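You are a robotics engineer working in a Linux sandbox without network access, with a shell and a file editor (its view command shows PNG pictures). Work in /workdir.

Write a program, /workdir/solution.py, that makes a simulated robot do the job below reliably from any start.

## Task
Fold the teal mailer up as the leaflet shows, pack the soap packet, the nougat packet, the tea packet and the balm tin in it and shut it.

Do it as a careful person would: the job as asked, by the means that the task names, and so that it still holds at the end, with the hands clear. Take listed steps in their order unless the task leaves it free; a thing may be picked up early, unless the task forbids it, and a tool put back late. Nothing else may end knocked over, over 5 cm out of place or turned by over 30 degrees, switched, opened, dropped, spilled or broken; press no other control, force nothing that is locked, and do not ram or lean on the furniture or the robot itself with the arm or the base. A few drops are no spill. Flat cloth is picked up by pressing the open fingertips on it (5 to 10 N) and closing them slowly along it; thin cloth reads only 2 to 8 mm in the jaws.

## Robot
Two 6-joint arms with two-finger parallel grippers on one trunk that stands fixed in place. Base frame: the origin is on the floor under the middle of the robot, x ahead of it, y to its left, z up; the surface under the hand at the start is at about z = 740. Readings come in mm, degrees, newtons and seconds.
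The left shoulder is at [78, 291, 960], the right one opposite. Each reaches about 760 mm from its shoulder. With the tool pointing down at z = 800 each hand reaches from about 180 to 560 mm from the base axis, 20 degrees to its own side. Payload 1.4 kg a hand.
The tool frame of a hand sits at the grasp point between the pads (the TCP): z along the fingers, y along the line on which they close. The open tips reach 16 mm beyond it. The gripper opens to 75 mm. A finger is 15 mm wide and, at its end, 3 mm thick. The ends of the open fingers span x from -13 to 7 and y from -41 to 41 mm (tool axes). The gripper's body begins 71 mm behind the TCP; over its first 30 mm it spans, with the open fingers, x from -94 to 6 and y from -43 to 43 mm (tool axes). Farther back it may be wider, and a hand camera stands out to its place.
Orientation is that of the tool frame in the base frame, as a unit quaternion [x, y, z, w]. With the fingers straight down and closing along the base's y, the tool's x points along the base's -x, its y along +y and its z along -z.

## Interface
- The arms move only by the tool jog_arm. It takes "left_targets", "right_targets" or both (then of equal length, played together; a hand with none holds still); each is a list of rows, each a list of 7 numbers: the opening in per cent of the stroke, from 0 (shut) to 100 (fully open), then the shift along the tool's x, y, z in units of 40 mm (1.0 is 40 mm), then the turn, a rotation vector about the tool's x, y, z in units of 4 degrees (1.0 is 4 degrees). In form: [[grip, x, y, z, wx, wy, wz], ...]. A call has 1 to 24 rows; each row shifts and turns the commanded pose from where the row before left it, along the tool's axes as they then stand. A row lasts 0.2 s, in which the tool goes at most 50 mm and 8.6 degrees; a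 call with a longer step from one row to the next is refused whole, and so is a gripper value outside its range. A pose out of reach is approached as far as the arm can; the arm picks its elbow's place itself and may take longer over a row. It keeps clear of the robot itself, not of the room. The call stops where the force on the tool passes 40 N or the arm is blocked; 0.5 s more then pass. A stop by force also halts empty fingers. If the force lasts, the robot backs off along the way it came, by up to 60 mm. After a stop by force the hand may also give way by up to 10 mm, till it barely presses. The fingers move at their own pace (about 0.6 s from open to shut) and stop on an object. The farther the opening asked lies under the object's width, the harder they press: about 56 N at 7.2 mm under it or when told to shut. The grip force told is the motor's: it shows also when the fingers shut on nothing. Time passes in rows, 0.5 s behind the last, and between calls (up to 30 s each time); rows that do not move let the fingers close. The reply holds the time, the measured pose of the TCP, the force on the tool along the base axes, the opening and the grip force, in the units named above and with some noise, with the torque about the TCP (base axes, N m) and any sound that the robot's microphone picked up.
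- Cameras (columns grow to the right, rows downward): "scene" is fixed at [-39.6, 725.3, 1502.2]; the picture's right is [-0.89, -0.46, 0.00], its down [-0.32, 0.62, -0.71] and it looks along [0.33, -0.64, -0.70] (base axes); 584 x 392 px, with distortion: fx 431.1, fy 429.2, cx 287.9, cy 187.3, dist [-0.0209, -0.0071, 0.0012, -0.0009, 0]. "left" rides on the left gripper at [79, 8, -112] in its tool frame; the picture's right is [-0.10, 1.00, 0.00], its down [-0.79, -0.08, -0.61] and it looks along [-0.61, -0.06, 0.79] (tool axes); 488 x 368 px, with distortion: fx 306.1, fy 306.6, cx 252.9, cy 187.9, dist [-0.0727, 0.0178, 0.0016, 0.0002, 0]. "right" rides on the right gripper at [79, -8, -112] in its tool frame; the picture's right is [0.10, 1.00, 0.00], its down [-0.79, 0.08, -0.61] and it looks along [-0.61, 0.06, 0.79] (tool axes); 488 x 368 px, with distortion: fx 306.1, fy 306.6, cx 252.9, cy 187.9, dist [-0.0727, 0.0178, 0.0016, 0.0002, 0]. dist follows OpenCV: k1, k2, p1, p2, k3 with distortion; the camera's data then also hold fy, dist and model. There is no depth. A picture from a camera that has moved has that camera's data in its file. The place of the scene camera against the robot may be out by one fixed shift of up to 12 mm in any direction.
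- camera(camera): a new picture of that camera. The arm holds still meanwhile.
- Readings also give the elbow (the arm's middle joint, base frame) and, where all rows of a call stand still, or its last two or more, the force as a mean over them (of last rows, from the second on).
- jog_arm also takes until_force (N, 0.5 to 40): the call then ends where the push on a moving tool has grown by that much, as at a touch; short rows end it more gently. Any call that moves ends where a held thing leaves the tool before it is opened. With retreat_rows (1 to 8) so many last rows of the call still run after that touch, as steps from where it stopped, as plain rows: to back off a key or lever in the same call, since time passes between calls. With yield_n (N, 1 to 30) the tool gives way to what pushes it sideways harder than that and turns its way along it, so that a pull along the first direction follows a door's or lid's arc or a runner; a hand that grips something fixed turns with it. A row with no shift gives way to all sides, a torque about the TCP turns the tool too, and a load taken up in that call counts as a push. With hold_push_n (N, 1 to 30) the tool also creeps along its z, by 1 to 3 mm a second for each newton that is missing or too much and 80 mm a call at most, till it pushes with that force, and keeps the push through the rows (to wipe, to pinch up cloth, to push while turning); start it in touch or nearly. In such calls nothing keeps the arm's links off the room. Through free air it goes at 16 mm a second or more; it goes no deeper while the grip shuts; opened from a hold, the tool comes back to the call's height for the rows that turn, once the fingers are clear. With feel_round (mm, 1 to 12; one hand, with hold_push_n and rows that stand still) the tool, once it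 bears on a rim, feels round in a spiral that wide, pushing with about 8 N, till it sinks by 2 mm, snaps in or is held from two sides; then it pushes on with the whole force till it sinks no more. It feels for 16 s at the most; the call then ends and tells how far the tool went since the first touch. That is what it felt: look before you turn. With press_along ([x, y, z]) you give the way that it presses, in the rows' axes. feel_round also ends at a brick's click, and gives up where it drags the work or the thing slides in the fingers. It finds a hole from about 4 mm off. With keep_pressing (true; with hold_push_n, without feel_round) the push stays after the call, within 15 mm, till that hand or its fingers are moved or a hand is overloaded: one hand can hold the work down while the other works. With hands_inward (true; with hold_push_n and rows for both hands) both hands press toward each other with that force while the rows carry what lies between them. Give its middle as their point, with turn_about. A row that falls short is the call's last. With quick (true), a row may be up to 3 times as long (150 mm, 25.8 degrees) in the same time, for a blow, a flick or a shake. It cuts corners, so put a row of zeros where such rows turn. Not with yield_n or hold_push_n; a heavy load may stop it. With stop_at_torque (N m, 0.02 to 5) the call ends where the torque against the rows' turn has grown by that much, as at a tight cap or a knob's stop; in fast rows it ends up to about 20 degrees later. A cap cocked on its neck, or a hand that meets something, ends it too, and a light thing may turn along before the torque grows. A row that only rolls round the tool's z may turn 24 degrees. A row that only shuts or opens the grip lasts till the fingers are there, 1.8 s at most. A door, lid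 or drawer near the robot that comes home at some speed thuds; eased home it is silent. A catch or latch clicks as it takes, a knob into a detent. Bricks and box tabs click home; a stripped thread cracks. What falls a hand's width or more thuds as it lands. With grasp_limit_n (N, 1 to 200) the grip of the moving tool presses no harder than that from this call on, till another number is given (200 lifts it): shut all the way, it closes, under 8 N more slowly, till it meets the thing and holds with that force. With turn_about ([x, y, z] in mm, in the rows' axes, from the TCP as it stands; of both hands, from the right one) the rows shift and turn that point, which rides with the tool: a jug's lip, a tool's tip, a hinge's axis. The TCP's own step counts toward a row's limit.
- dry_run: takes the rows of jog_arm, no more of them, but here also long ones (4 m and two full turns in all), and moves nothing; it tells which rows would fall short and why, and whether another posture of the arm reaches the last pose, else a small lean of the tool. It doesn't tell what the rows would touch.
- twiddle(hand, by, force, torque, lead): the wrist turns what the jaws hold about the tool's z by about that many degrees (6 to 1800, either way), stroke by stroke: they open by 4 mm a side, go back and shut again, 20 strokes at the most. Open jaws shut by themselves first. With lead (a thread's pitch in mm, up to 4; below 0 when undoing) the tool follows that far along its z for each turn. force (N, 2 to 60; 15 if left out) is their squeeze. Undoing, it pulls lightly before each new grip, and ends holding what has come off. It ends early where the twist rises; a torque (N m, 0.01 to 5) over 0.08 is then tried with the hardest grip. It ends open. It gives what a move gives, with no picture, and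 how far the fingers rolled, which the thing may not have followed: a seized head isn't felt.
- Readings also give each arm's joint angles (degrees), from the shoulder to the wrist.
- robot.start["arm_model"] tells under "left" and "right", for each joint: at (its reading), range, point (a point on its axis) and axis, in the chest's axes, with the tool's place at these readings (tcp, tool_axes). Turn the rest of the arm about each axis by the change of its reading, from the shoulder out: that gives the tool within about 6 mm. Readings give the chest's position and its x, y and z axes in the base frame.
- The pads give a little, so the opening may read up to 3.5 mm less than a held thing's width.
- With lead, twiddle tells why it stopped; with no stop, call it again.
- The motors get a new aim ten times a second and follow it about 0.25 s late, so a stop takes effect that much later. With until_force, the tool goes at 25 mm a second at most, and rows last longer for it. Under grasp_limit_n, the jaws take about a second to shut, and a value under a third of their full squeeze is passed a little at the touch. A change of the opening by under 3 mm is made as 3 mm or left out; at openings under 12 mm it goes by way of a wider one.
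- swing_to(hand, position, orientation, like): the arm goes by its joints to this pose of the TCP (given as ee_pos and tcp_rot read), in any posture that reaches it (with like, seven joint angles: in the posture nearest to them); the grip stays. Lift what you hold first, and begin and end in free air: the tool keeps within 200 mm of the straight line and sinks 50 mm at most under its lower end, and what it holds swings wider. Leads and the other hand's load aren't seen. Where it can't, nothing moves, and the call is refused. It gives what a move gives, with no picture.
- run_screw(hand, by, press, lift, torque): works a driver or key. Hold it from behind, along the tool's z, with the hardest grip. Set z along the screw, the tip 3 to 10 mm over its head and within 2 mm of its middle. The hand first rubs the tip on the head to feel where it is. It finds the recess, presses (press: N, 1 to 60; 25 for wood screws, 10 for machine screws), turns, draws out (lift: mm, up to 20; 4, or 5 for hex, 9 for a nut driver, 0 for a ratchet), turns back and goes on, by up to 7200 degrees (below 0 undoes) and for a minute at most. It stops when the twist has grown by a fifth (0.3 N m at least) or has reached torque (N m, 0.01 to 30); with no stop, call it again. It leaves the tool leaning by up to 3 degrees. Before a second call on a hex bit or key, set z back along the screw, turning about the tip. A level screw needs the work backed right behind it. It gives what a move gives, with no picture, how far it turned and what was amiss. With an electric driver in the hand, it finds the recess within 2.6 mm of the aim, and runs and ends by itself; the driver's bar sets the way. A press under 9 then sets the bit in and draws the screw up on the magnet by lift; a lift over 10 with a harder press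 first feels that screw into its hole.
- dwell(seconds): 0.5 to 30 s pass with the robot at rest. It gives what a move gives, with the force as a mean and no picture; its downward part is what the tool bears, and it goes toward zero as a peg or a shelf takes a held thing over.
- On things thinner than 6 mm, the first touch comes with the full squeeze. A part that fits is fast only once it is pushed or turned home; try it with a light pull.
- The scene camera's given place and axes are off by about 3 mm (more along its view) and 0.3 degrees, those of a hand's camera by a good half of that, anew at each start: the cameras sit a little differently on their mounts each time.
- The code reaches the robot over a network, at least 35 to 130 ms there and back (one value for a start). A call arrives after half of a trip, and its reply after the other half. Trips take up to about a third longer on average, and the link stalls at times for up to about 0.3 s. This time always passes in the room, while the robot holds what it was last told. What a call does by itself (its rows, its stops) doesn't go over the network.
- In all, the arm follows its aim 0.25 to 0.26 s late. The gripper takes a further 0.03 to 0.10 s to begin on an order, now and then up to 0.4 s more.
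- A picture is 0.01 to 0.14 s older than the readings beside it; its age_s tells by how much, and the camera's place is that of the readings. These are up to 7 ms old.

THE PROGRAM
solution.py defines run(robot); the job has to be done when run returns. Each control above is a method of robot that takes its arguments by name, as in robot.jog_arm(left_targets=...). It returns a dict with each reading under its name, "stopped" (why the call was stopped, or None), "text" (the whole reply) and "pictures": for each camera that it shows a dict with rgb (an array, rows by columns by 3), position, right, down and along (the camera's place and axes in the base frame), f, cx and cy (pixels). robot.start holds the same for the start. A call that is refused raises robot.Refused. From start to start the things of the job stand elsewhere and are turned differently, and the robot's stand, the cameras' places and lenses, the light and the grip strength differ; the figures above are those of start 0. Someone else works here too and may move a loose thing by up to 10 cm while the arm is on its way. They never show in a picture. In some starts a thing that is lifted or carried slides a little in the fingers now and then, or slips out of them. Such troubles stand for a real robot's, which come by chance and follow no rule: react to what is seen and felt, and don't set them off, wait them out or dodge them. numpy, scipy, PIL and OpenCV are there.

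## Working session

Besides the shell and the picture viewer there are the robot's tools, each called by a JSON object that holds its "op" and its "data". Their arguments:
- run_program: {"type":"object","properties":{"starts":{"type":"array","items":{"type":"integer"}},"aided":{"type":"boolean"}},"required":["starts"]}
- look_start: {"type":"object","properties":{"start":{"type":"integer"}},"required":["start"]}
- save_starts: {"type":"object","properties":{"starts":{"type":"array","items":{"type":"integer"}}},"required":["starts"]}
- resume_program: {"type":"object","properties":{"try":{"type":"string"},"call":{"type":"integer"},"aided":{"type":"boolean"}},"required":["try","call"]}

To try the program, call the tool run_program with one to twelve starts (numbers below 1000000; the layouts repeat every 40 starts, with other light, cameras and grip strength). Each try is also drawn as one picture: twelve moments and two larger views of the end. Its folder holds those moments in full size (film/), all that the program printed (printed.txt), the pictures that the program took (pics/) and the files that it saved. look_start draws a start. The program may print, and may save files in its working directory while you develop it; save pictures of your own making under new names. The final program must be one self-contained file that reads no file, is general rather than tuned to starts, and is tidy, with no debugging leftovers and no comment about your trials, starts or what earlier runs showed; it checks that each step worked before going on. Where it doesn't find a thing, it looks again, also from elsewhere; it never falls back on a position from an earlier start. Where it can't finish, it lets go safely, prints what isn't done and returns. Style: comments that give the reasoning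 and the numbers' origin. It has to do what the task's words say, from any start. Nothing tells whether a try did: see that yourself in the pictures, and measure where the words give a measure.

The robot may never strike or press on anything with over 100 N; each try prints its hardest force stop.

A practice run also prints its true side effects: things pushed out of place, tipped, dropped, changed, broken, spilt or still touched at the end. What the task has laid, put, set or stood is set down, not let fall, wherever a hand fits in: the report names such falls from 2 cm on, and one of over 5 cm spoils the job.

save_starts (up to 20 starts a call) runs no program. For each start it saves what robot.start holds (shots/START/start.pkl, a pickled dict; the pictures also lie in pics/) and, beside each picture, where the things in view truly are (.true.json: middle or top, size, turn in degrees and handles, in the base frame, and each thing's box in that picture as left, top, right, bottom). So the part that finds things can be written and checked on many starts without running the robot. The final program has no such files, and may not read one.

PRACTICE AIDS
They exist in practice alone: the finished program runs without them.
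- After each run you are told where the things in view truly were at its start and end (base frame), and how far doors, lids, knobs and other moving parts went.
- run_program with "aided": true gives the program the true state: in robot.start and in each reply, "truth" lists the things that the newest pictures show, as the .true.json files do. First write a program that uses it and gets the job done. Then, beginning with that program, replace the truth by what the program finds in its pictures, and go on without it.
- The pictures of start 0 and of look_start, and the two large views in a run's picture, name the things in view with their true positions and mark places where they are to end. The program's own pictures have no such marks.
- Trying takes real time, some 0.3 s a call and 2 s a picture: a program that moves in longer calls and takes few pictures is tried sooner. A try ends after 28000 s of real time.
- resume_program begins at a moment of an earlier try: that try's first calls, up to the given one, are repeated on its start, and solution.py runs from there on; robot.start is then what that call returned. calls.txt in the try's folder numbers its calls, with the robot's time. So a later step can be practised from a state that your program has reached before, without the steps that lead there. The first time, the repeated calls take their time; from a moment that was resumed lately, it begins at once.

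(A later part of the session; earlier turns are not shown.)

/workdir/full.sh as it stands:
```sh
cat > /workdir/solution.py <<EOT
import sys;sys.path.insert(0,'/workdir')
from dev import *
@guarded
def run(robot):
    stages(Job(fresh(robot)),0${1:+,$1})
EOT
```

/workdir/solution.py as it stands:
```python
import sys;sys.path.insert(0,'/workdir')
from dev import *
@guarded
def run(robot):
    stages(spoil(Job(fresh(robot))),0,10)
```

```bash
cd /workdir && cat src/j_job.py src/k_run.py
```

```text
# ------------------------------------------------------------------ the job

# Hand poses (x, y on the hand's own side, z, heading, lean, direction of the lean) that differ
# enough in every joint to tell the joints' offsets apart, each with the blank in view.
CALIBRATION = [(300, 120, 930, -30, -10, -30), (330, 0, 860, -100, 0, 0), (400, 60, 840, 20, 10, 0),
               (330, 60, 830, -70, 25, -90), (260, 0, 850, -40, 15, 90), (420, -40, 870, -50, 20, -40)]


class Job(Shover):

    # The creases that haven't been touched yet or can't move any more. Left free, they would take up errors of the fit.
    fixed = frozenset(name for name in HINGES if name.split()[-1] in ("lid", "wing", "ear"))
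    creased = ()    # the sides on which the wall's top has been creased

    def find_blank(self):
        rig = self.rig
        views = [View(data, name) for name, data in rig.reading["pictures"].items()]
        for _ in range(4):
            if len(views) == 3:
                self.box, share = search_blank(views)
                note('blank', self.box[:2, 3], round(yaw_of(self.box)), round(share, 2))
                if share > 0.5:
                    return
            self.park(*HANDS)
            views = [rig.look(h) for h in HANDS] + [rig.picture("scene")]
        raise Trouble("the flat mailer isn't to be seen")

    def calibrate(self):
        """Learn where the hands truly are, with the flat blank as the target."""
        rig = self.rig
        for _ in range(3):
            self.find_blank()
            self.stow(*HANDS)
            middle, sightings = apply(self.box, (0, 55, 0)), []
            for hand in HANDS:
                side = rig.arms[hand].side
                for x, y, z, heading, lean, toward in CALIBRATION:
                    wish = np.array([x + np.clip(middle[0] - 388, -20, 50), max(y + 0.7 * middle[1] * side, -70), z])
                    spots = (pose((wish + share * ((340, 200, z) - wish)) * (1, side, 1),
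                                  hand_down(heading * side, lean, toward * side)) for share in np.arange(0, 1, 0.15))
                    spot = next((s for s in spots if rig.ease(hand, [s]) > 1), None)
                    if spot is not None:
                        rig.travel({hand: spot}, {hand: STROKE})
                        view = rig.look(hand)
                        fit = fit_camera(view, inv(self.box) @ view.place)
                        if fit:
                            sightings.append((view, *fit))
                self.stow(hand)
            counts = [sum(s[0].name == hand for s in sightings) for hand in HANDS]
            if min(counts) >= 4:
                self.box, misfit = calibrate(rig, sightings, self.box)
                note('calibrated', counts, round(misfit, 2), self.box[:2, 3], round(yaw_of(self.box), 1))
                if misfit < 1.5:
                    return
            note('again', counts)
        raise Trouble("the hand cameras' pictures of the mailer don't agree")

    def see(self, *doubtful, hoped=None):
        """Measure the mailer's pose and angles, from either side and from either front corner.
        Angles that are only hoped for have to explain the pictures better than those known."""
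        rig, views = self.rig, []
        middle = apply(self.box, (0, 50 * cosd(min(self.angles["back"], 90)), 20))
        for x, y in ((np.clip(middle[0], 380, 440), 220), (300, 190)):
            try:
                rig.travel({h: gaze((x, y * rig.arms[h].side, 1010), middle) for h in HANDS}, {h: STROKE for h in HANDS})
            except Trouble as trouble:
                note('TROUBLE see', trouble)
                self.withdraw()
            views += [rig.look(h) for h in HANDS]
        before = self.box, dict(self.angles)
        self.fixed -= set(doubtful)
        guesses = [self.angles] + ([{**self.angles, **hoped}] if hoped else [])
        fits = [fit_mailer(views, self.box, guess, doubtful, self.fixed) for guess in guesses]
        self.box, self.angles, _ = max(fits, key=lambda fit: np.prod(fit[2]))
        seen(self, views, before, doubtful, _[0])

    def fold(self, name, least, step, tries=4):
        """Repeat a step until a crease is seen to stay folded by so many degrees."""
        def attempt():
            step()
            self.angles[name] = max(self.angles[name], least + 8)
            self.misses += 1

        self.misses = 0
        self.persist(f"the {name} won't stay folded", attempt, lambda: self.angles[name] > least,
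                     lambda: self.see(name), tries)

    def prise_up(self, name, step):
        """Repeat a prising until the flap has stayed between the fingers to the end of the roll, or is seen
        to stand high enough for a finger to get under it. A try that slips gives the next a better hold."""
        kept = []

        def attempt():
            kept.append(step())
            self.angles[name] = max(self.angles[name], 22.0 if kept[-1] else 10.0)

        self.persist(f"the {name} flap won't lift off the table", attempt,
                     lambda: any(kept) or self.angles[name] > 21, lambda: self.see(name), tries=6)

    def lid_hand(self):
        """The hand on the side that the lid is on, or that the mailer has to be turned away from."""
        return LEFT if self.box[1, 1] > 0 else RIGHT

    def stand_back_wall(self):
        hand = self.lid_hand()
        if self.angles["back"] < 20:
            self.prise_up("front", lambda: self.prise_front(other(hand)))
            self.prise_up("tuck", lambda: self.prise_tuck(hand))
        self.fold("back", 72, lambda: self.back_wall(hand))

    def face_robot(self):
        """Have the mailer stand where every later step is in reach of its hand."""
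        goal = flat_pose(np.clip(self.table.far - 125, 438, 445), 0, -90)

        def in_place():
            x, y, _ = self.box[:3, 3] - goal[:3, 3]
            return -10 < x < 13 and abs(y) < 20 and abs(yaw_of(self.box) + 90) < 4.5

        def step():
            if self.angles["front"] > 60:
                hand = LEFT if self.box[1, 3] > 0 else RIGHT
                self.stow(other(hand))
                self.take_front(hand, shifted(goal, (-3, 0, 0)))
                self.let_go(hand)
            else:
                self.stow(other(self.lid_hand()))
                self.carry(self.lid_hand(), goal)

        self.persist("the mailer won't stand facing the robot", step, in_place, self.see)

    def stand_front_wall(self):
        for hand in HANDS:
            self.face_robot()
            self.prise_up(hand + " inner", lambda: self.prise_side(hand))
        self.face_robot()
        self.fold("front", 70, lambda: self.front_wall(LEFT))

    def fold_ears(self):
        for hand in HANDS:
            ears = {f"{hand} back ear": 1, f"{hand} front ear": -1}

            def step():
                self.face_robot()
                self.pin(other(hand))
                self.stand_by(hand, rolled_hand(52, 0, 160), 0)
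                for name, end in ears.items():
                    if self.angles[name] < 60:
                        self.angles[name] = 78.0 if self.ear(hand, end) else 15.0
                self.stand_by(hand, rolled_hand(52, 0, 160), 0)
                self.unpin(other(hand))

            self.persist(f"the {hand} ears won't stay folded", step, lambda: min(self.angles[name] for name in ears) >= 60,
                         lambda: self.see(*ears))

    def stand_outer_walls(self):
        for hand in (RIGHT, LEFT):
            def step():
                self.stand_by(hand, rolled_hand(54, 32), 0)
                self.pin(LEFT) if hand == RIGHT else self.pin_upright(RIGHT)
                self.outer_wall(hand)
                self.stand_by(hand, rolled_hand(54, 32), 0)
                self.unpin(LEFT) if hand == RIGHT else self.lift_off(RIGHT)

            self.face_robot()
            self.fold(hand + " outer", 30, step)

    def hold_upright(self, holder):
        """Hold the mailer down with its long walls upright; a locked side wall keeps them so by itself."""
        if holder + " outer" in self.fixed:
            return self.seat(holder)
        self.pin_upright(other(holder))
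        self.square(holder)
        self.lift_off(other(holder))

    def stand_wall_again(self, hand):
        """As the long walls come upright, their ears may lay an outer wall down again."""
        self.face_robot()
        self.hold_upright(other(hand))
        self.free_outer(hand)
        self.stand_by(hand, rolled_hand(54, 32), 27)
        self.outer_wall(hand)
        self.stand_by(hand, rolled_hand(54, 32), 0)
        self.lift_off(other(hand))

    def lock_side_wall(self, hand):
        parts = [f"{hand} {part}" for part in ("outer", "top", "inner", "front ear", "back ear")] + ["front", "back"]

        def step():
            self.fold(hand + " outer", 25, lambda: self.stand_wall_again(hand))
            self.face_robot()
            self.hold_upright(other(hand))
            if hand not in self.creased:
                self.crease_top(hand)
                self.creased += (hand,)
            self.inner_wall(hand)
            # These are the angles to which the wall springs back if its tabs don't hold.
            self.angles.update(zip(parts, (50.0, 40.0, 70.0)))
            for _ in range(7):
                if self.draw_tabs(hand):
                    break
            self.leave_wall(hand)
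            self.seat(hand)
            self.lift_off(other(hand))
            self.lift_off(hand)

        self.persist(f"the {hand} side wall won't lock", step, lambda: self.angles[hand + " outer"] > 84,
                     lambda: self.see(*({"left outer", "right outer"} - self.fixed), hoped=dict.fromkeys(parts, 90.0)), tries=4)
        self.angles.update(dict.fromkeys(parts, 89.5))
        self.fixed = self.fixed - {"lid"} | set(parts)

    def lock_side_walls(self):
        self.lock_side_wall(RIGHT)
        self.lock_side_wall(LEFT)

    def pack_all(self):
        things = sorted(self.things, key=lambda t: list(SLOTS).index(t.name))
        packed = set()

        def step():
            for thing in things:
                if thing.name not in packed:
                    self.see()
                    self.pack(thing)

        def all_in():
            packed.clear()
            packed.update(self.look_inside())
            return len(packed) == len(things)

        self.persist("not all things are in the mailer", step, all_in, tries=6)

    def fold_wings(self):
        for hand in (RIGHT, LEFT):
            def step():
                self.hold_front(other(hand))
                self.wing(hand)
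                self.let_go(other(hand))

            self.face_robot()
            self.fold(hand + " wing", 84, step)

    def close_lid(self):
        def bend_tuck():
            self.hold_front(RIGHT)
            self.tuck(LEFT)
            self.let_go(RIGHT)

        self.face_robot()
        self.fold("tuck", 50, bend_tuck)
        self.fold("lid", 83, lambda: self.shut(LEFT))
def run(robot):
    job = Job(Rig(robot))
    steps = [("find the mailer", job.calibrate),
             ("move the things out of the way", job.clear_table),
             ("lay the blank ready", job.line_up),
             ("measure it again", job.calibrate),
             ("stand the back wall up", job.stand_back_wall),
             ("stand the front wall up", job.stand_front_wall),
             ("fold the ears in", job.fold_ears),
             ("stand the outer side walls up", job.stand_outer_walls),
             ("lock the inner walls", job.lock_side_walls),
             ("pack the four things", job.pack_all),
             ("fold the lid's wings", job.fold_wings),
             ("shut the lid", job.close_lid)]
    for index, (_, step) in enumerate(steps):
        # Each step looks at what is done already, so it can be begun a second time.
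        for _ in range(2):
            try:
                step()
                break
            except Trouble as trouble:
                why = str(trouble)
                job.withdraw()
        else:
            print(f"Stopped because {why}. Not done: {', '.join(what for what, _ in steps[index:])}.")
            return
    print("The mailer is folded, packed and shut.")
```

```bash
cd /workdir && sh full.sh && cat solution.py && python -c "import dev" && cat mg.sh
```

```text
import sys;sys.path.insert(0,'/workdir')
from dev import *
@guarded
def run(robot):
    stages(Job(fresh(robot)),0)
# mg.sh end 'pre-code' run:ck ...  -> solution.py resuming at whichever checkpoint matches
end=$1; pre=$2; shift; shift
cat > /workdir/solution.py <<EOT
import sys;sys.path.insert(0,'/workdir')
import dev
from dev import *
@guarded
def run(robot):
    F,k=auto(robot,*'$*'.split())
    $pre
    stages(F,k,$end)
EOT
for c in "$@"; do grep -H "== ck ${c#*:} " /workdir/runs/${c%:*}*/log.txt | sed 's#/workdir/runs/##; s#/log.txt:==##'; done
```

{"op": "run_program", "data": {"starts": [128,132,133,134,135,136,137,138,139,120,121,122], "aided": true}}

```text
start 128: the program ran to its end; ended at 1657 s after 993 calls; force stops 0; side effects: none; picture: runs/119_start128/film.png
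truly, at the start (base frame, mm): teal mailer middle [376.0, -87.0, 741.0], turned -10.0 degrees; soap packet middle [225.0, 265.0, 751.0], turned -72.0 degrees; teal mailer inside top [376.0, -83.0, 743.0], turned -10.0 degrees; nougat packet middle [215.0, 170.0, 750.0], turned 69.0 degrees; tea packet middle [242.0, -246.0, 751.0], turned 179.0 degrees; balm tin middle [375.0, -298.0, 751.0], turned 119.0 degrees; teal mailer front wall middle [361.0, -171.0, 741.0], turned to 0.0 degrees (shut 90.0, open 0.0); teal mailer left front ear middle [243.0, -148.0, 741.0], turned to -0.0 degrees (shut 90.0, open 0.0); teal mailer right front ear middle [479.0, -190.0, 741.0], turned to -0.0 degrees (shut 90.0, open 0.0); teal mailer left outer wall middle [250.0, -64.0, 741.0], turned to -0.0 degrees (shut 90.0, open 0.0); teal mailer left lid wing middle [299.0, 100.0, 741.0], turned to 0.0 degrees (shut 90.0, open 0.0); teal mailer left back ear middle [273.0, 17.0, 741.0], turned to 0.0 degrees (shut 90.0, open 0.0); teal mailer left wall top middle [218.0, -59.0, 741.0], turned to 0.0 degrees (shut 90.0, open 0.0); teal mailer right outer wall middle [501.0, -109.0, 741.0], turned to -0.0 degrees (shut 90.0, open 0.0); teal mailer left inner wall middle [187.0, -53.0, 741.0], turned to 0.0 degrees (shut 90.0, open 0.0); teal mailer lid middle [405.0, 80.0, 741.0], turned to -0.0 degrees (shut 90.0, open 0.0)
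truly, at the end (base frame, mm): teal mailer right wall top middle [442.0, -94.0, 799.0], turned to 93.4 degrees (shut 90.0, open 0.0); teal mailer left wall top middle [446.0, 96.0, 799.0], turned to 90.9 degrees (shut 90.0, open 0.0); teal mailer right lid wing middle [441.0, -81.0, 778.0], turned to 103.9 degrees (shut 90.0, open 0.0); teal mailer right outer wall middle [441.0, -98.0, 771.0], turned to 89.5 degrees (shut 90.0, open 0.0); teal mailer left lid wing middle [445.0, 83.0, 778.0], turned to 102.3 degrees (shut 90.0, open 0.0); teal mailer right inner wall middle [442.0, -91.0, 771.0], turned to 85.9 degrees (shut 90.0, open 0.0); teal mailer left outer wall middle [446.0, 99.0, 771.0], turned to 89.5 degrees (shut 90.0, open 0.0); teal mailer left inner wall middle [446.0, 92.0, 771.0], turned to 88.4 degrees (shut 90.0, open 0.0); teal mailer tuck flap middle [390.0, 2.0, 773.0], turned to 90.4 degrees (shut 90.0, open 0.0); teal mailer front wall middle [387.0, 2.0, 770.0], turned to 89.1 degrees (shut 90.0, open 0.0); teal mailer lid middle [444.0, 1.0, 799.0], turned to 89.2 degrees (shut 90.0, open 0.0); teal mailer back wall middle [500.0, -1.0, 771.0], turned to 91.3 degrees (shut 90.0, open 0.0)
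truly, parts that move: teal mailer front wall turns from 90 (shut) to 0 (open) degrees: 0 at the start, 0 to 139.1 on the way, 89.1 at the end; teal mailer left front ear turns from 90 (shut) to 0 (open) degrees: -0 at the start, -8.9 to 153.3 on the way, 89.5 at the end; teal mailer right front ear turns from 90 (shut) to 0 (open) degrees: -0 at the start, -8.9 to 137.1 on the way, 89.5 at the end; teal mailer left outer wall turns from 90 (shut) to 0 (open) degrees: -0 at the start, -0.1 to 90.4 on the way, 89.5 at the end; teal mailer left lid wing turns from 90 (shut) to 0 (open) degrees: 0 at the start, -0.4 to 172 on the way, 102.3 at the end; teal mailer left back ear turns from 90 (shut) to 0 (open) degrees: 0 at the start, -1.1 to 162.8 on the way, 89.5 at the end; teal mailer left wall top turns from 90 (shut) to 0 (open) degrees: 0 at the start, -0.8 to 98.1 on the way, 90.9 at the end; teal mailer right outer wall turns from 90 (shut) to 0 (open) degrees: -0 at the start, -0.1 to 90.4 on the way, 89.5 at the end

start 132: the program ran to its end; ended at 1823 s after 1087 calls; force stops 0; side effects: none; picture: runs/119_start132/film.png
truly, at the start (base frame, mm): teal mailer middle [447.0, -105.0, 741.0], turned -127.0 degrees; soap packet middle [537.0, 264.0, 751.0], turned -54.0 degrees; teal mailer inside top [450.0, -107.0, 743.0], turned -127.0 degrees; nougat packet middle [470.0, 169.0, 750.0], turned -176.0 degrees; tea packet middle [451.0, -446.0, 751.0], turned -11.0 degrees; balm tin middle [629.0, -423.0, 751.0], turned -66.0 degrees; teal mailer left front ear middle [453.0, 41.0, 741.0], turned to -0.0 degrees (shut 90.0, open 0.0); teal mailer front wall middle [379.0, -53.0, 741.0], turned to 0.0 degrees (shut 90.0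, open 0.0); teal mailer left outer wall middle [525.0, -4.0, 741.0], turned to -0.0 degrees (shut 90.0, open 0.0); teal mailer left wall top middle [544.0, 22.0, 741.0], turned to 0.0 degrees (shut 90.0, open 0.0); teal mailer right front ear middle [307.0, -149.0, 741.0], turned to -0.0 degrees (shut 90.0, open 0.0); teal mailer left inner wall middle [564.0, 47.0, 741.0], turned to 0.0 degrees (shut 90.0, open 0.0); teal mailer right outer wall middle [369.0, -206.0, 741.0], turned to -0.0 degrees (shut 90.0, open 0.0); teal mailer right inner wall middle [330.0, -257.0, 741.0], turned to 0.0 degrees (shut 90.0, open 0.0); teal mailer left back ear middle [587.0, -61.0, 741.0], turned to 0.0 degrees (shut 90.0, open 0.0); teal mailer back wall middle [515.0, -157.0, 741.0], turned to -0.0 degrees (shut 90.0, open 0.0)
truly, at the end (base frame, mm): teal mailer right wall top middle [471.0, -98.0, 799.0], turned to 93.6 degrees (shut 90.0, open 0.0); teal mailer left wall top middle [466.0, 92.0, 799.0], turned to 91.1 degrees (shut 90.0, open 0.0); teal mailer right lid wing middle [470.0, -85.0, 778.0], turned to 103.8 degrees (shut 90.0, open 0.0); teal mailer right outer wall middle [471.0, -101.0, 771.0], turned to 89.5 degrees (shut 90.0, open 0.0); teal mailer right inner wall middle [471.0, -94.0, 771.0], turned to 85.7 degrees (shut 90.0, open 0.0); teal mailer left lid wing middle [466.0, 79.0, 778.0], turned to 102.2 degrees (shut 90.0, open 0.0); teal mailer left outer wall middle [466.0, 96.0, 771.0], turned to 89.5 degrees (shut 90.0, open 0.0); teal mailer left inner wall middle [466.0, 88.0, 771.0], turned to 88.2 degrees (shut 90.0, open 0.0); teal mailer tuck flap middle [414.0, -4.0, 773.0], turned to 90.3 degrees (shut 90.0, open 0.0); teal mailer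 front wall middle [411.0, -4.0, 770.0], turned to 89.1 degrees (shut 90.0, open 0.0); teal mailer lid middle [469.0, -3.0, 799.0], turned to 89.2 degrees (shut 90.0, open 0.0); teal mailer back wall middle [524.0, -2.0, 771.0], turned to 91.2 degrees (shut 90.0, open 0.0)
truly, parts that move: teal mailer left front ear turns from 90 (shut) to 0 (open) degrees: -0 at the start, -20.9 to 154.5 on the way, 89.5 at the end; teal mailer front wall turns from 90 (shut) to 0 (open) degrees: 0 at the start, 0 to 143.8 on the way, 89.1 at the end; teal mailer left outer wall turns from 90 (shut) to 0 (open) degrees: -0 at the start, -0.1 to 89.9 on the way, 89.5 at the end; teal mailer left wall top turns from 90 (shut) to 0 (open) degrees: 0 at the start, 0 to 98.2 on the way, 91.1 at the end; teal mailer right front ear turns from 90 (shut) to 0 (open) degrees: -0 at the start, -20.9 to 135.2 on the way, 89.5 at the end; teal mailer left inner wall turns from 90 (shut) to 0 (open) degrees: 0 at the start, 0 to 106.5 on the way, 88.2 at the end; teal mailer right outer wall turns from 90 (shut) to 0 (open) degrees: -0 at the start, -0.1 to 90.4 on the way, 89.5 at the end; teal mailer right inner wall turns from 90 (shut) to 0 (open) degrees: 0 at the start, 0 to 120.5 on the way, 85.7 at the end

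start 133: the program ran to its end; ended at 1681 s after 1031 calls; force stops 0; side effects: none; picture: runs/119_start133/film.png
truly, at the start (base frame, mm): teal mailer middle [409.0, -154.0, 741.0], turned 32.0 degrees; soap packet middle [369.0, 302.0, 751.0], turned 11.0 degrees; teal mailer inside top [407.0, -150.0, 743.0], turned 32.0 degrees; nougat packet middle [492.0, 212.0, 750.0], turned 119.0 degrees; tea packet middle [473.0, -366.0, 751.0], turned -78.0 degrees; balm tin middle [642.0, -396.0, 751.0], turned -76.0 degrees; teal mailer tuck flap middle [276.0, 58.0, 741.0], turned to -0.0 degrees (shut 90.0, open 0.0); teal mailer lid middle [319.0, -10.0, 741.0], turned to -0.0 degrees (shut 90.0, open 0.0); teal mailer left lid wing middle [227.0, -67.0, 741.0], turned to 0.0 degrees (shut 90.0, open 0.0); teal mailer right lid wing middle [410.0, 48.0, 741.0], turned to 0.0 degrees (shut 90.0, open 0.0); teal mailer back wall middle [363.0, -81.0, 741.0], turned to -0.0 degrees (shut 90.0, open 0.0); teal mailer left back ear middle [263.0, -146.0, 741.0], turned to 0.0 degrees (shut 90.0, open 0.0); teal mailer right back ear middle [465.0, -19.0, 741.0], turned to 0.0 degrees (shut 90.0, open 0.0); teal mailer left front ear middle [352.0, -289.0, 741.0], turned to -0.0 degrees (shut 90.0, open 0.0); teal mailer left outer wall middle [301.0, -222.0, 741.0], turned to -0.0 degrees (shut 90.0, open 0.0); teal mailer right outer wall middle [517.0, -86.0, 741.0], turned to -0.0 degrees (shut 90.0, open 0.0)
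truly, at the end (base frame, mm): teal mailer middle [282.0, -17.0, 741.0], turned -80.0 degrees; soap packet middle [310.0, 24.0, 754.0], turned -80.0 degrees; tea packet middle [291.0, -55.0, 754.0], turned -80.0 degrees; teal mailer tuck flap middle [266.0, -20.0, 903.0], turned to 55.5 degrees (shut 90.0, open 0.0); teal mailer left lid wing middle [280.0, 66.0, 841.0], turned to 102.1 degrees (shut 90.0, open 0.0); teal mailer right wall top middle [298.0, -111.0, 799.0], turned to 93.5 degrees (shut 90.0, open 0.0); teal mailer lid middle [313.0, -12.0, 849.0], turned to 24.0 degrees (shut 90.0, open 0.0); teal mailer left wall top middle [266.0, 76.0, 800.0], turned to 86.4 degrees (shut 90.0, open 0.0); teal mailer right outer wall middle [299.0, -114.0, 771.0], turned to 89.5 degrees (shut 90.0, open 0.0); teal mailer right inner wall middle [298.0, -107.0, 771.0], turned to 85.8 degrees (shut 90.0, open 0.0); teal mailer right front ear middle [267.0, -116.0, 769.0], turned to 89.5 degrees (shut 90.0, open 0.0); teal mailer left outer wall middle [265.0, 80.0, 771.0], turned to 89.5 degrees (shut 90.0, open 0.0); teal mailer front wall middle [227.0, -27.0, 770.0], turned to 90.2 degrees (shut 90.0, open 0.0); teal mailer back wall middle [337.0, -8.0, 771.0], turned to 91.3 degrees (shut 90.0, open 0.0)
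truly, parts that move: teal mailer tuck flap turns from 90 (shut) to 0 (open) degrees: -0 at the start, -0 to 95.3 on the way, 55.5 at the end; teal mailer lid turns from 90 (shut) to 0 (open) degrees: -0 at the start, -7.3 to 48.2 on the way, 24 at the end; teal mailer left lid wing turns from 90 (shut) to 0 (open) degrees: 0 at the start, -1.1 to 172 on the way, 102.1 at the end; teal mailer right lid wing turns from 90 (shut) to 0 (open) degrees: 0 at the start, -0.2 to 172 on the way, 102.1 at the end; teal mailer back wall turns from 90 (shut) to 0 (open) degrees: -0 at the start, -0.1 to 137.7 on the way, 91.3 at the end; teal mailer left back ear turns from 90 (shut) to 0 (open) degrees: 0 at the start, -0.9 to 163.9 on the way, 89.5 at the end; teal mailer right back ear turns from 90 (shut) to 0 (open) degrees: 0 at the start, -6.1 to 126.6 on the way, 89.5 at the end; teal mailer left front ear turns from 90 (shut) to 0 (open) degrees: -0 at the start, -27.9 to 137 on the way, 89.5 at the end

start 134: the program ran to its end; ended at 2016 s after 1213 calls; force stops 0; side effects: none; picture: runs/119_start134/film.png
truly, at the start (base frame, mm): teal mailer middle [533.0, 69.0, 741.0], turned 144.0 degrees; soap packet middle [468.0, 360.0, 751.0], turned 99.0 degrees; teal mailer inside top [530.0, 66.0, 743.0], turned 144.0 degrees; nougat packet middle [573.0, 332.0, 750.0], turned 177.0 degrees; tea packet middle [507.0, -373.0, 751.0], turned -122.0 degrees; balm tin middle [403.0, -327.0, 751.0], turned -47.0 degrees; teal mailer tuck flap middle [387.0, -134.0, 741.0], turned to -0.0 degrees (shut 90.0, open 0.0); teal mailer right lid wing middle [345.0, -6.0, 741.0], turned to 0.0 degrees (shut 90.0, open 0.0); teal mailer lid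 middle [434.0, -68.0, 741.0], turned to -0.0 degrees (shut 90.0, open 0.0); teal mailer right back ear middle [386.0, 71.0, 741.0], turned to 0.0 degrees (shut 90.0, open 0.0); teal mailer back wall middle [483.0, 0.0, 741.0], turned to -0.0 degrees (shut 90.0, open 0.0); teal mailer left lid wing middle [521.0, -132.0, 741.0], turned to 0.0 degrees (shut 90.0, open 0.0); teal mailer left back ear middle [581.0, -69.0, 741.0], turned to 0.0 degrees (shut 90.0, open 0.0); teal mailer right outer wall middle [429.0, 144.0, 741.0], turned to -0.0 degrees (shut 90.0, open 0.0); teal mailer right wall top middle [403.0, 162.0, 741.0], turned to 0.0 degrees (shut 90.0, open 0.0); teal mailer right inner wall middle [377.0, 181.0, 741.0], turned to 0.0 degrees (shut 90.0, open 0.0)
truly, at the end (base frame, mm): teal mailer right wall top middle [462.0, -93.0, 799.0], turned to 91.9 degrees (shut 90.0, open 0.0); teal mailer left wall top middle [463.0, 97.0, 800.0], turned to 89.3 degrees (shut 90.0, open 0.0); teal mailer right outer wall middle [462.0, -96.0, 771.0], turned to 89.5 degrees (shut 90.0, open 0.0); teal mailer right lid wing middle [463.0, -80.0, 776.0], turned to 101.7 degrees (shut 90.0, open 0.0); teal mailer right inner wall middle [462.0, -89.0, 771.0], turned to 87.4 degrees (shut 90.0, open 0.0); teal mailer left outer wall middle [463.0, 101.0, 771.0], turned to 89.5 degrees (shut 90.0, open 0.0); teal mailer left lid wing middle [463.0, 85.0, 776.0], turned to 102.1 degrees (shut 90.0, open 0.0); teal mailer left inner wall middle [463.0, 94.0, 771.0], turned to 89.9 degrees (shut 90.0, open 0.0); teal mailer front wall middle [406.0, 2.0, 770.0], turned to 89.2 degrees (shut 90.0, open 0.0); teal mailer tuck flap middle [409.0, 2.0, 769.0], turned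 to 88.3 degrees (shut 90.0, open 0.0); teal mailer lid middle [463.0, 2.0, 797.0], turned to 91.3 degrees (shut 90.0, open 0.0); teal mailer back wall middle [518.0, 2.0, 771.0], turned to 91.1 degrees (shut 90.0, open 0.0)
truly, parts that move: teal mailer tuck flap turns from 90 (shut) to 0 (open) degrees: -0 at the start, -0 to 116 on the way, 88.3 at the end; teal mailer right lid wing turns from 90 (shut) to 0 (open) degrees: 0 at the start, -4.2 to 172 on the way, 101.7 at the end; teal mailer lid turns from 90 (shut) to 0 (open) degrees: -0 at the start, -6.9 to 91.3 on the way, 91.3 at the end; teal mailer right back ear turns from 90 (shut) to 0 (open) degrees: 0 at the start, -18.1 to 131.6 on the way, 89.5 at the end; teal mailer back wall turns from 90 (shut) to 0 (open) degrees: -0 at the start, -0 to 142.8 on the way, 91.1 at the end; teal mailer left lid wing turns from 90 (shut) to 0 (open) degrees: 0 at the start, -0.4 to 172 on the way, 102.1 at the end; teal mailer left back ear turns from 90 (shut) to 0 (open) degrees: 0 at the start, -6.8 to 162.5 on the way, 89.5 at the end; teal mailer right outer wall turns from 90 (shut) to 0 (open) degrees: -0 at the start, -0.4 to 90.4 on the way, 89.5 at the end

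start 135: the program ran to its end; ended at 1705 s after 1028 calls; force stops 0; side effects: none; picture: runs/119_start135/film.png
truly, at the start (base frame, mm): teal mailer middle [333.0, -41.0, 741.0], turned -85.0 degrees; soap packet middle [413.0, 387.0, 751.0], turned -46.0 degrees; teal mailer inside top [337.0, -41.0, 743.0], turned -85.0 degrees; nougat packet middle [245.0, 243.0, 750.0], turned 126.0 degrees; tea packet middle [601.0, -251.0, 751.0], turned -11.0 degrees; balm tin middle [394.0, -432.0, 751.0], turned 116.0 degrees; teal mailer left front ear middle [239.0, 71.0, 741.0], turned to -0.0 degrees (shut 90.0, open 0.0); teal mailer left outer wall middle [322.0, 86.0, 741.0], turned to -0.0 degrees (shut 90.0, open 0.0); teal mailer left wall top middle [319.0, 118.0, 741.0], turned to 0.0 degrees (shut 90.0, open 0.0); teal mailer left inner wall middle [316.0, 150.0, 741.0], turned to 0.0 degrees (shut 90.0, open 0.0); teal mailer right front ear middle [260.0, -168.0, 741.0], turned to -0.0 degrees (shut 90.0, open 0.0); teal mailer right outer wall middle [345.0, -168.0, 741.0], turned to -0.0 degrees (shut 90.0, open 0.0); teal mailer right wall top middle [348.0, -200.0, 741.0], turned to 0.0 degrees (shut 90.0, open 0.0); teal mailer right inner wall middle [350.0, -232.0, 741.0], turned to 0.0 degrees (shut 90.0, open 0.0); teal mailer front wall middle [248.0, -49.0, 741.0], turned to 0.0 degrees (shut 90.0, open 0.0); teal mailer left back ear middle [406.0, 86.0, 741.0], turned to 0.0 degrees (shut 90.0, open 0.0)
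truly, at the end (base frame, mm): teal mailer left wall top middle [460.0, 103.0, 799.0], turned to 91.0 degrees (shut 90.0, open 0.0); teal mailer right wall top middle [453.0, -87.0, 799.0], turned to 93.2 degrees (shut 90.0, open 0.0); teal mailer left lid wing middle [459.0, 90.0, 778.0], turned to 102.2 degrees (shut 90.0, open 0.0); teal mailer left outer wall middle [460.0, 106.0, 771.0], turned to 89.5 degrees (shut 90.0, open 0.0); teal mailer left inner wall middle [460.0, 99.0, 771.0], turned to 88.3 degrees (shut 90.0, open 0.0); teal mailer right lid wing middle [453.0, -74.0, 779.0], turned to 104.1 degrees (shut 90.0, open 0.0); teal mailer right outer wall middle [453.0, -91.0, 771.0], turned to 89.5 degrees (shut 90.0, open 0.0); teal mailer right inner wall middle [453.0, -84.0, 771.0], turned to 86.1 degrees (shut 90.0, open 0.0); teal mailer tuck flap middle [402.0, 10.0, 773.0], turned to 90.5 degrees (shut 90.0, open 0.0); teal mailer front wall middle [399.0, 10.0, 770.0], turned to 89.1 degrees (shut 90.0, open 0.0); teal mailer lid middle [457.0, 8.0, 799.0], turned to 89.1 degrees (shut 90.0, open 0.0); teal mailer back wall middle [512.0, 6.0, 771.0], turned to 91.3 degrees (shut 90.0, open 0.0)
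truly, parts that move: teal mailer left front ear turns from 90 (shut) to 0 (open) degrees: -0 at the start, -18.3 to 139 on the way, 89.5 at the end; teal mailer left outer wall turns from 90 (shut) to 0 (open) degrees: -0 at the start, -0 to 90.4 on the way, 89.5 at the end; teal mailer left wall top turns from 90 (shut) to 0 (open) degrees: 0 at the start, -0.8 to 99 on the way, 91 at the end; teal mailer left inner wall turns from 90 (shut) to 0 (open) degrees: 0 at the start, 0 to 107 on the way, 88.3 at the end; teal mailer right front ear turns from 90 (shut) to 0 (open) degrees: -0 at the start, -18.3 to 134.4 on the way, 89.5 at the end; teal mailer right outer wall turns from 90 (shut) to 0 (open) degrees: -0 at the start, -0.2 to 90.4 on the way, 89.5 at the end; teal mailer right wall top turns from 90 (shut) to 0 (open) degrees: 0 at the start, 0 to 94.6 on the way, 93.2 at the end; teal mailer right inner wall turns from 90 (shut) to 0 (open) degrees: 0 at the start, 0 to 108.2 on the way, 86.1 at the end

start 136: the program ran to its end; ended at 1752 s after 1032 calls; force stops 0; side effects: none; picture: runs/119_start136/film.png
truly, at the start (base frame, mm): teal mailer middle [542.0, 43.0, 741.0], turned 123.0 degrees; soap packet middle [366.0, 336.0, 751.0], turned -91.0 degrees; teal mailer inside top [538.0, 41.0, 743.0], turned 123.0 degrees; nougat packet middle [264.0, 162.0, 750.0], turned 93.0 degrees; tea packet middle [431.0, -314.0, 751.0], turned 120.0 degrees; balm tin middle [330.0, -321.0, 751.0], turned 61.0 degrees; teal mailer tuck flap middle [333.0, -93.0, 741.0], turned to -0.0 degrees (shut 90.0, open 0.0); teal mailer lid middle [400.0, -50.0, 741.0], turned to -0.0 degrees (shut 90.0, open 0.0); teal mailer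 left lid wing middle [459.0, -141.0, 741.0], turned to 0.0 degrees (shut 90.0, open 0.0); teal mailer right lid wing middle [340.0, 41.0, 741.0], turned to 0.0 degrees (shut 90.0, open 0.0); teal mailer back wall middle [470.0, -4.0, 741.0], turned to -0.0 degrees (shut 90.0, open 0.0); teal mailer right back ear middle [406.0, 97.0, 741.0], turned to 0.0 degrees (shut 90.0, open 0.0); teal mailer left back ear middle [537.0, -103.0, 741.0], turned to 0.0 degrees (shut 90.0, open 0.0); teal mailer right inner wall middle [437.0, 204.0, 741.0], turned to 0.0 degrees (shut 90.0, open 0.0); teal mailer right wall top middle [454.0, 177.0, 741.0], turned to 0.0 degrees (shut 90.0, open 0.0); teal mailer right outer wall middle [472.0, 150.0, 741.0], turned to -0.0 degrees (shut 90.0, open 0.0)
truly, at the end (base frame, mm): teal mailer right wall top middle [466.0, -79.0, 799.0], turned to 93.9 degrees (shut 90.0, open 0.0); teal mailer left wall top middle [476.0, 111.0, 800.0], turned to 87.7 degrees (shut 90.0, open 0.0); teal mailer left lid wing middle [475.0, 98.0, 778.0], turned to 102.4 degrees (shut 90.0, open 0.0); teal mailer right outer wall middle [466.0, -83.0, 771.0], turned to 89.5 degrees (shut 90.0, open 0.0); teal mailer right lid wing middle [466.0, -66.0, 778.0], turned to 103.2 degrees (shut 90.0, open 0.0); teal mailer left outer wall middle [476.0, 114.0, 771.0], turned to 89.5 degrees (shut 90.0, open 0.0); teal mailer left inner wall middle [476.0, 107.0, 771.0], turned to 91.5 degrees (shut 90.0, open 0.0); teal mailer right inner wall middle [466.0, -75.0, 771.0], turned to 85.3 degrees (shut 90.0, open 0.0); teal mailer tuck flap middle [417.0, 19.0, 773.0], turned to 90.4 degrees (shut 90.0, open 0.0); teal mailer front wall middle [414.0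, 19.0, 770.0], turned to 89.2 degrees (shut 90.0, open 0.0); teal mailer lid middle [471.0, 16.0, 799.0], turned to 89.2 degrees (shut 90.0, open 0.0); teal mailer back wall middle [527.0, 13.0, 771.0], turned to 91.2 degrees (shut 90.0, open 0.0)
truly, parts that move: teal mailer tuck flap turns from 90 (shut) to 0 (open) degrees: -0 at the start, -0 to 115.9 on the way, 90.4 at the end; teal mailer lid turns from 90 (shut) to 0 (open) degrees: -0 at the start, -3.9 to 90.1 on the way, 89.2 at the end; teal mailer left lid wing turns from 90 (shut) to 0 (open) degrees: 0 at the start, 0 to 172 on the way, 102.4 at the end; teal mailer right lid wing turns from 90 (shut) to 0 (open) degrees: 0 at the start, -0.2 to 172 on the way, 103.2 at the end; teal mailer back wall turns from 90 (shut) to 0 (open) degrees: -0 at the start, -0 to 141.1 on the way, 91.2 at the end; teal mailer right back ear turns from 90 (shut) to 0 (open) degrees: 0 at the start, -13.2 to 129.6 on the way, 89.5 at the end; teal mailer left back ear turns from 90 (shut) to 0 (open) degrees: 0 at the start, -0.8 to 158.3 on the way, 89.5 at the end; teal mailer right inner wall turns from 90 (shut) to 0 (open) degrees: 0 at the start, 0 to 110.2 on the way, 85.3 at the end

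start 137: the program ran to its end; ended at 1727 s after 1003 calls; force stops 0; side effects: none; picture: runs/119_start137/film.png
truly, at the start (base frame, mm): teal mailer middle [342.0, -65.0, 741.0], turned 116.0 degrees; soap packet middle [339.0, 262.0, 751.0], turned -24.0 degrees; teal mailer inside top [338.0, -67.0, 743.0], turned 116.0 degrees; nougat packet middle [424.0, 199.0, 750.0], turned -179.0 degrees; tea packet middle [214.0, -395.0, 751.0], turned 169.0 degrees; balm tin middle [321.0, -385.0, 751.0], turned -153.0 degrees; teal mailer right outer wall middle [285.0, 49.0, 741.0], turned to -0.0 degrees (shut 90.0, open 0.0); teal mailer right wall top middle [271.0, 78.0, 741.0], turned to 0.0 degrees (shut 90.0, open 0.0); teal mailer right inner wall middle [257.0, 107.0, 741.0], turned to 0.0 degrees (shut 90.0, open 0.0); teal mailer right back ear middle [213.0, 5.0, 741.0], turned to 0.0 degrees (shut 90.0, open 0.0); teal mailer right front ear middle [364.0, 79.0, 741.0], turned to -0.0 degrees (shut 90.0, open 0.0); teal mailer left back ear middle [319.0, -210.0, 741.0], turned to 0.0 degrees (shut 90.0, open 0.0); teal mailer back wall middle [265.0, -103.0, 741.0], turned to -0.0 degrees (shut 90.0, open 0.0); teal mailer left lid wing middle [237.0, -238.0, 741.0], turned to 0.0 degrees (shut 90.0, open 0.0); teal mailer left outer wall middle [398.0, -180.0, 741.0], turned to -0.0 degrees (shut 90.0, open 0.0); teal mailer left wall top middle [412.0, -209.0, 741.0], turned to 0.0 degrees (shut 90.0, open 0.0)
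truly, at the end (base frame, mm): teal mailer left wall top middle [451.0, 112.0, 800.0], turned to 90.4 degrees (shut 90.0, open 0.0); teal mailer right wall top middle [454.0, -78.0, 799.0], turned to 93.6 degrees (shut 90.0, open 0.0); teal mailer left lid wing middle [451.0, 100.0, 778.0], turned to 102.3 degrees (shut 90.0, open 0.0); teal mailer left outer wall middle [451.0, 116.0, 771.0], turned to 89.5 degrees (shut 90.0, open 0.0); teal mailer left inner wall middle [451.0, 109.0, 771.0], turned to 88.9 degrees (shut 90.0, open 0.0); teal mailer right lid wing middle [453.0, -65.0, 778.0], turned to 103.0 degrees (shut 90.0, open 0.0); teal mailer right outer wall middle [454.0, -81.0, 771.0], turned to 89.5 degrees (shut 90.0, open 0.0); teal mailer right inner wall middle [454.0, -74.0, 771.0], turned to 85.7 degrees (shut 90.0, open 0.0); teal mailer tuck flap middle [399.0, 16.0, 773.0], turned to 90.2 degrees (shut 90.0, open 0.0); teal mailer front wall middle [396.0, 16.0, 770.0], turned to 89.1 degrees (shut 90.0, open 0.0); teal mailer lid middle [453.0, 17.0, 799.0], turned to 89.3 degrees (shut 90.0, open 0.0); teal mailer back wall middle [508.0, 18.0, 771.0], turned to 91.2 degrees (shut 90.0, open 0.0); leaflet middle [701.0, -113.0, 873.0], turned -93.0 degrees
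truly, parts that move: teal mailer right outer wall turns from 90 (shut) to 0 (open) degrees: -0 at the start, -0.1 to 90.4 on the way, 89.5 at the end; teal mailer right wall top turns from 90 (shut) to 0 (open) degrees: 0 at the start, 0 to 96.4 on the way, 93.6 at the end; teal mailer right inner wall turns from 90 (shut) to 0 (open) degrees: 0 at the start, 0 to 110.7 on the way, 85.7 at the end; teal mailer right back ear turns from 90 (shut) to 0 (open) degrees: 0 at the start, -1.1 to 129.5 on the way, 89.5 at the end; teal mailer right front ear turns from 90 (shut) to 0 (open) degrees: -0 at the start, -20.4 to 137.5 on the way, 89.5 at the end; teal mailer left back ear turns from 90 (shut) to 0 (open) degrees: 0 at the start, -5.2 to 164.9 on the way, 89.5 at the end; teal mailer back wall turns from 90 (shut) to 0 (open) degrees: -0 at the start, -0 to 137.3 on the way, 91.2 at the end; teal mailer left lid wing turns from 90 (shut) to 0 (open) degrees: 0 at the start, -1 to 172 on the way, 102.3 at the end

start 138: the program ran to its end; ended at 1731 s after 1048 calls; force stops 1, the hardest at 40 N; side effects: none; picture: runs/119_start138/film.png
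truly, at the start (base frame, mm): teal mailer middle [470.0, 43.0, 741.0], turned -113.0 degrees; soap packet middle [432.0, 327.0, 751.0], turned 75.0 degrees; teal mailer inside top [474.0, 41.0, 743.0], turned -113.0 degrees; nougat packet middle [548.0, 322.0, 750.0], turned 137.0 degrees; tea packet middle [640.0, -392.0, 751.0], turned -59.0 degrees; balm tin middle [469.0, -277.0, 751.0], turned 93.0 degrees; teal mailer front wall middle [392.0, 76.0, 741.0], turned to 0.0 degrees (shut 90.0, open 0.0); teal mailer left front ear middle [441.0, 186.0, 741.0], turned to -0.0 degrees (shut 90.0, open 0.0); teal mailer right front ear middle [346.0, -34.0, 741.0], turned to -0.0 degrees (shut 90.0, open 0.0); teal mailer left outer wall middle [521.0, 160.0, 741.0], turned to -0.0 degrees (shut 90.0, open 0.0); teal mailer left wall top middle [534.0, 190.0, 741.0], turned to 0.0 degrees (shut 90.0, open 0.0); teal mailer right outer wall middle [420.0, -74.0, 741.0], turned to -0.0 degrees (shut 90.0, open 0.0); teal mailer left inner wall middle [546.0, 219.0, 741.0], turned to 0.0 degrees (shut 90.0, open 0.0); teal mailer right wall top middle [407.0, -104.0, 741.0], turned to 0.0 degrees (shut 90.0, open 0.0); teal mailer back wall middle [549.0, 9.0, 741.0], turned to -0.0 degrees (shut 90.0, open 0.0); teal mailer right inner wall middle [395.0, -133.0, 741.0], turned to 0.0 degrees (shut 90.0, open 0.0)
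truly, at the end (base frame, mm): teal mailer right wall top middle [442.0, -106.0, 799.0], turned to 93.8 degrees (shut 90.0, open 0.0); teal mailer left wall top middle [458.0, 83.0, 799.0], turned to 90.5 degrees (shut 90.0, open 0.0); teal mailer right lid wing middle [443.0, -94.0, 779.0], turned to 102.4 degrees (shut 90.0, open 0.0); teal mailer right outer wall middle [442.0, -110.0, 771.0], turned to 89.5 degrees (shut 90.0, open 0.0); teal mailer right inner wall middle [443.0, -103.0, 771.0], turned to 85.5 degrees (shut 90.0, open 0.0); teal mailer left lid wing middle [457.0, 71.0, 779.0], turned to 102.2 degrees (shut 90.0, open 0.0); teal mailer left outer wall middle [459.0, 87.0, 771.0], turned to 89.5 degrees (shut 90.0, open 0.0); teal mailer left inner wall middle [458.0, 79.0, 771.0], turned to 88.7 degrees (shut 90.0, open 0.0); teal mailer tuck flap middle [397.0, -7.0, 774.0], turned to 90.6 degrees (shut 90.0, open 0.0); teal mailer front wall middle [394.0, -7.0, 770.0], turned to 89.2 degrees (shut 90.0, open 0.0); teal mailer lid middle [451.0, -12.0, 799.0], turned to 89.0 degrees (shut 90.0, open 0.0); teal mailer back wall middle [506.0, -16.0, 771.0], turned to 91.2 degrees (shut 90.0, open 0.0)
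truly, parts that move: teal mailer front wall turns from 90 (shut) to 0 (open) degrees: 0 at the start, 0 to 138.4 on the way, 89.2 at the end; teal mailer left front ear turns from 90 (shut) to 0 (open) degrees: -0 at the start, -7.4 to 158.5 on the way, 89.5 at the end; teal mailer right front ear turns from 90 (shut) to 0 (open) degrees: -0 at the start, -7.4 to 138.4 on the way, 89.5 at the end; teal mailer left outer wall turns from 90 (shut) to 0 (open) degrees: -0 at the start, -0.1 to 90.4 on the way, 89.5 at the end; teal mailer left wall top turns from 90 (shut) to 0 (open) degrees: 0 at the start, 0 to 98.2 on the way, 90.5 at the end; teal mailer right outer wall turns from 90 (shut) to 0 (open) degrees: -0 at the start, -0.5 to 90.4 on the way, 89.5 at the end; teal mailer left inner wall turns from 90 (shut) to 0 (open) degrees: 0 at the start, 0 to 105.6 on the way, 88.7 at the end; teal mailer right wall top turns from 90 (shut) to 0 (open) degrees: 0 at the start, 0 to 98.8 on the way, 93.8 at the end

start 139: the program ran to its end; ended at 1918 s after 1130 calls; force stops 0; side effects: none; picture: runs/119_start139/film.png
truly, at the start (base frame, mm): teal mailer middle [573.0, -69.0, 741.0], turned 95.0 degrees; soap packet middle [393.0, 291.0, 751.0], turned 3.0 degrees; teal mailer inside top [569.0, -69.0, 743.0], turned 95.0 degrees; nougat packet middle [435.0, 185.0, 750.0], turned 169.0 degrees; tea packet middle [505.0, -401.0, 751.0], turned -179.0 degrees; balm tin middle [421.0, -288.0, 751.0], turned 8.0 degrees; teal mailer right lid wing middle [393.0, 24.0, 741.0], turned to 0.0 degrees (shut 90.0, open 0.0); teal mailer left lid wing middle [412.0, -191.0, 741.0], turned to 0.0 degrees (shut 90.0, open 0.0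); teal mailer right back ear middle [478.0, 43.0, 741.0], turned to 0.0 degrees (shut 90.0, open 0.0); teal mailer tuck flap middle [324.0, -90.0, 741.0], turned to -0.0 degrees (shut 90.0, open 0.0); teal mailer lid middle [404.0, -84.0, 741.0], turned to -0.0 degrees (shut 90.0, open 0.0); teal mailer left back ear middle [499.0, -196.0, 741.0], turned to 0.0 degrees (shut 90.0, open 0.0); teal mailer right inner wall middle [556.0, 122.0, 741.0], turned to 0.0 degrees (shut 90.0, open 0.0); teal mailer right wall top middle [559.0, 90.0, 741.0], turned to 0.0 degrees (shut 90.0, open 0.0); teal mailer right outer wall middle [562.0, 58.0, 741.0], turned to -0.0 degrees (shut 90.0, open 0.0); teal mailer back wall middle [487.0, -76.0, 741.0], turned to -0.0 degrees (shut 90.0, open 0.0)
truly, at the end (base frame, mm): teal mailer right wall top middle [461.0, -74.0, 799.0], turned to 93.5 degrees (shut 90.0, open 0.0); teal mailer left wall top middle [467.0, 116.0, 800.0], turned to 85.4 degrees (shut 90.0, open 0.0); teal mailer right outer wall middle [461.0, -78.0, 771.0], turned to 89.5 degrees (shut 90.0, open 0.0); teal mailer right lid wing middle [461.0, -61.0, 778.0], turned to 104.6 degrees (shut 90.0, open 0.0); teal mailer left lid wing middle [466.0, 103.0, 778.0], turned to 102.2 degrees (shut 90.0, open 0.0); teal mailer right inner wall middle [461.0, -71.0, 771.0], turned to 85.8 degrees (shut 90.0, open 0.0); teal mailer left outer wall middle [467.0, 119.0, 771.0], turned to 89.5 degrees (shut 90.0, open 0.0); teal mailer left inner wall middle [466.0, 112.0, 772.0], turned to 93.9 degrees (shut 90.0, open 0.0); teal mailer tuck flap middle [410.0, 22.0, 772.0], turned to 90.2 degrees (shut 90.0, open 0.0); teal mailer front wall middle [407.0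, 22.0, 770.0], turned to 89.1 degrees (shut 90.0, open 0.0); teal mailer lid middle [464.0, 21.0, 799.0], turned to 89.4 degrees (shut 90.0, open 0.0); teal mailer back wall middle [519.0, 19.0, 771.0], turned to 91.3 degrees (shut 90.0, open 0.0)
truly, parts that move: teal mailer right lid wing turns from 90 (shut) to 0 (open) degrees: 0 at the start, 0 to 172 on the way, 104.6 at the end; teal mailer left lid wing turns from 90 (shut) to 0 (open) degrees: 0 at the start, -0.5 to 172 on the way, 102.2 at the end; teal mailer right back ear turns from 90 (shut) to 0 (open) degrees: 0 at the start, -3 to 128.4 on the way, 89.5 at the end; teal mailer tuck flap turns from 90 (shut) to 0 (open) degrees: -0 at the start, -0 to 115.9 on the way, 90.2 at the end; teal mailer lid turns from 90 (shut) to 0 (open) degrees: -0 at the start, -7 to 89.8 on the way, 89.4 at the end; teal mailer left back ear turns from 90 (shut) to 0 (open) degrees: 0 at the start, -3 to 161.4 on the way, 89.5 at the end; teal mailer right inner wall turns from 90 (shut) to 0 (open) degrees: 0 at the start, -0.1 to 111.4 on the way, 85.8 at the end; teal mailer right wall top turns from 90 (shut) to 0 (open) degrees: 0 at the start, 0 to 96 on the way, 93.5 at the end

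start 120: the program ran to its end; ended at 1731 s after 1028 calls; force stops 0; side effects: none; picture: runs/119_start120/film.png
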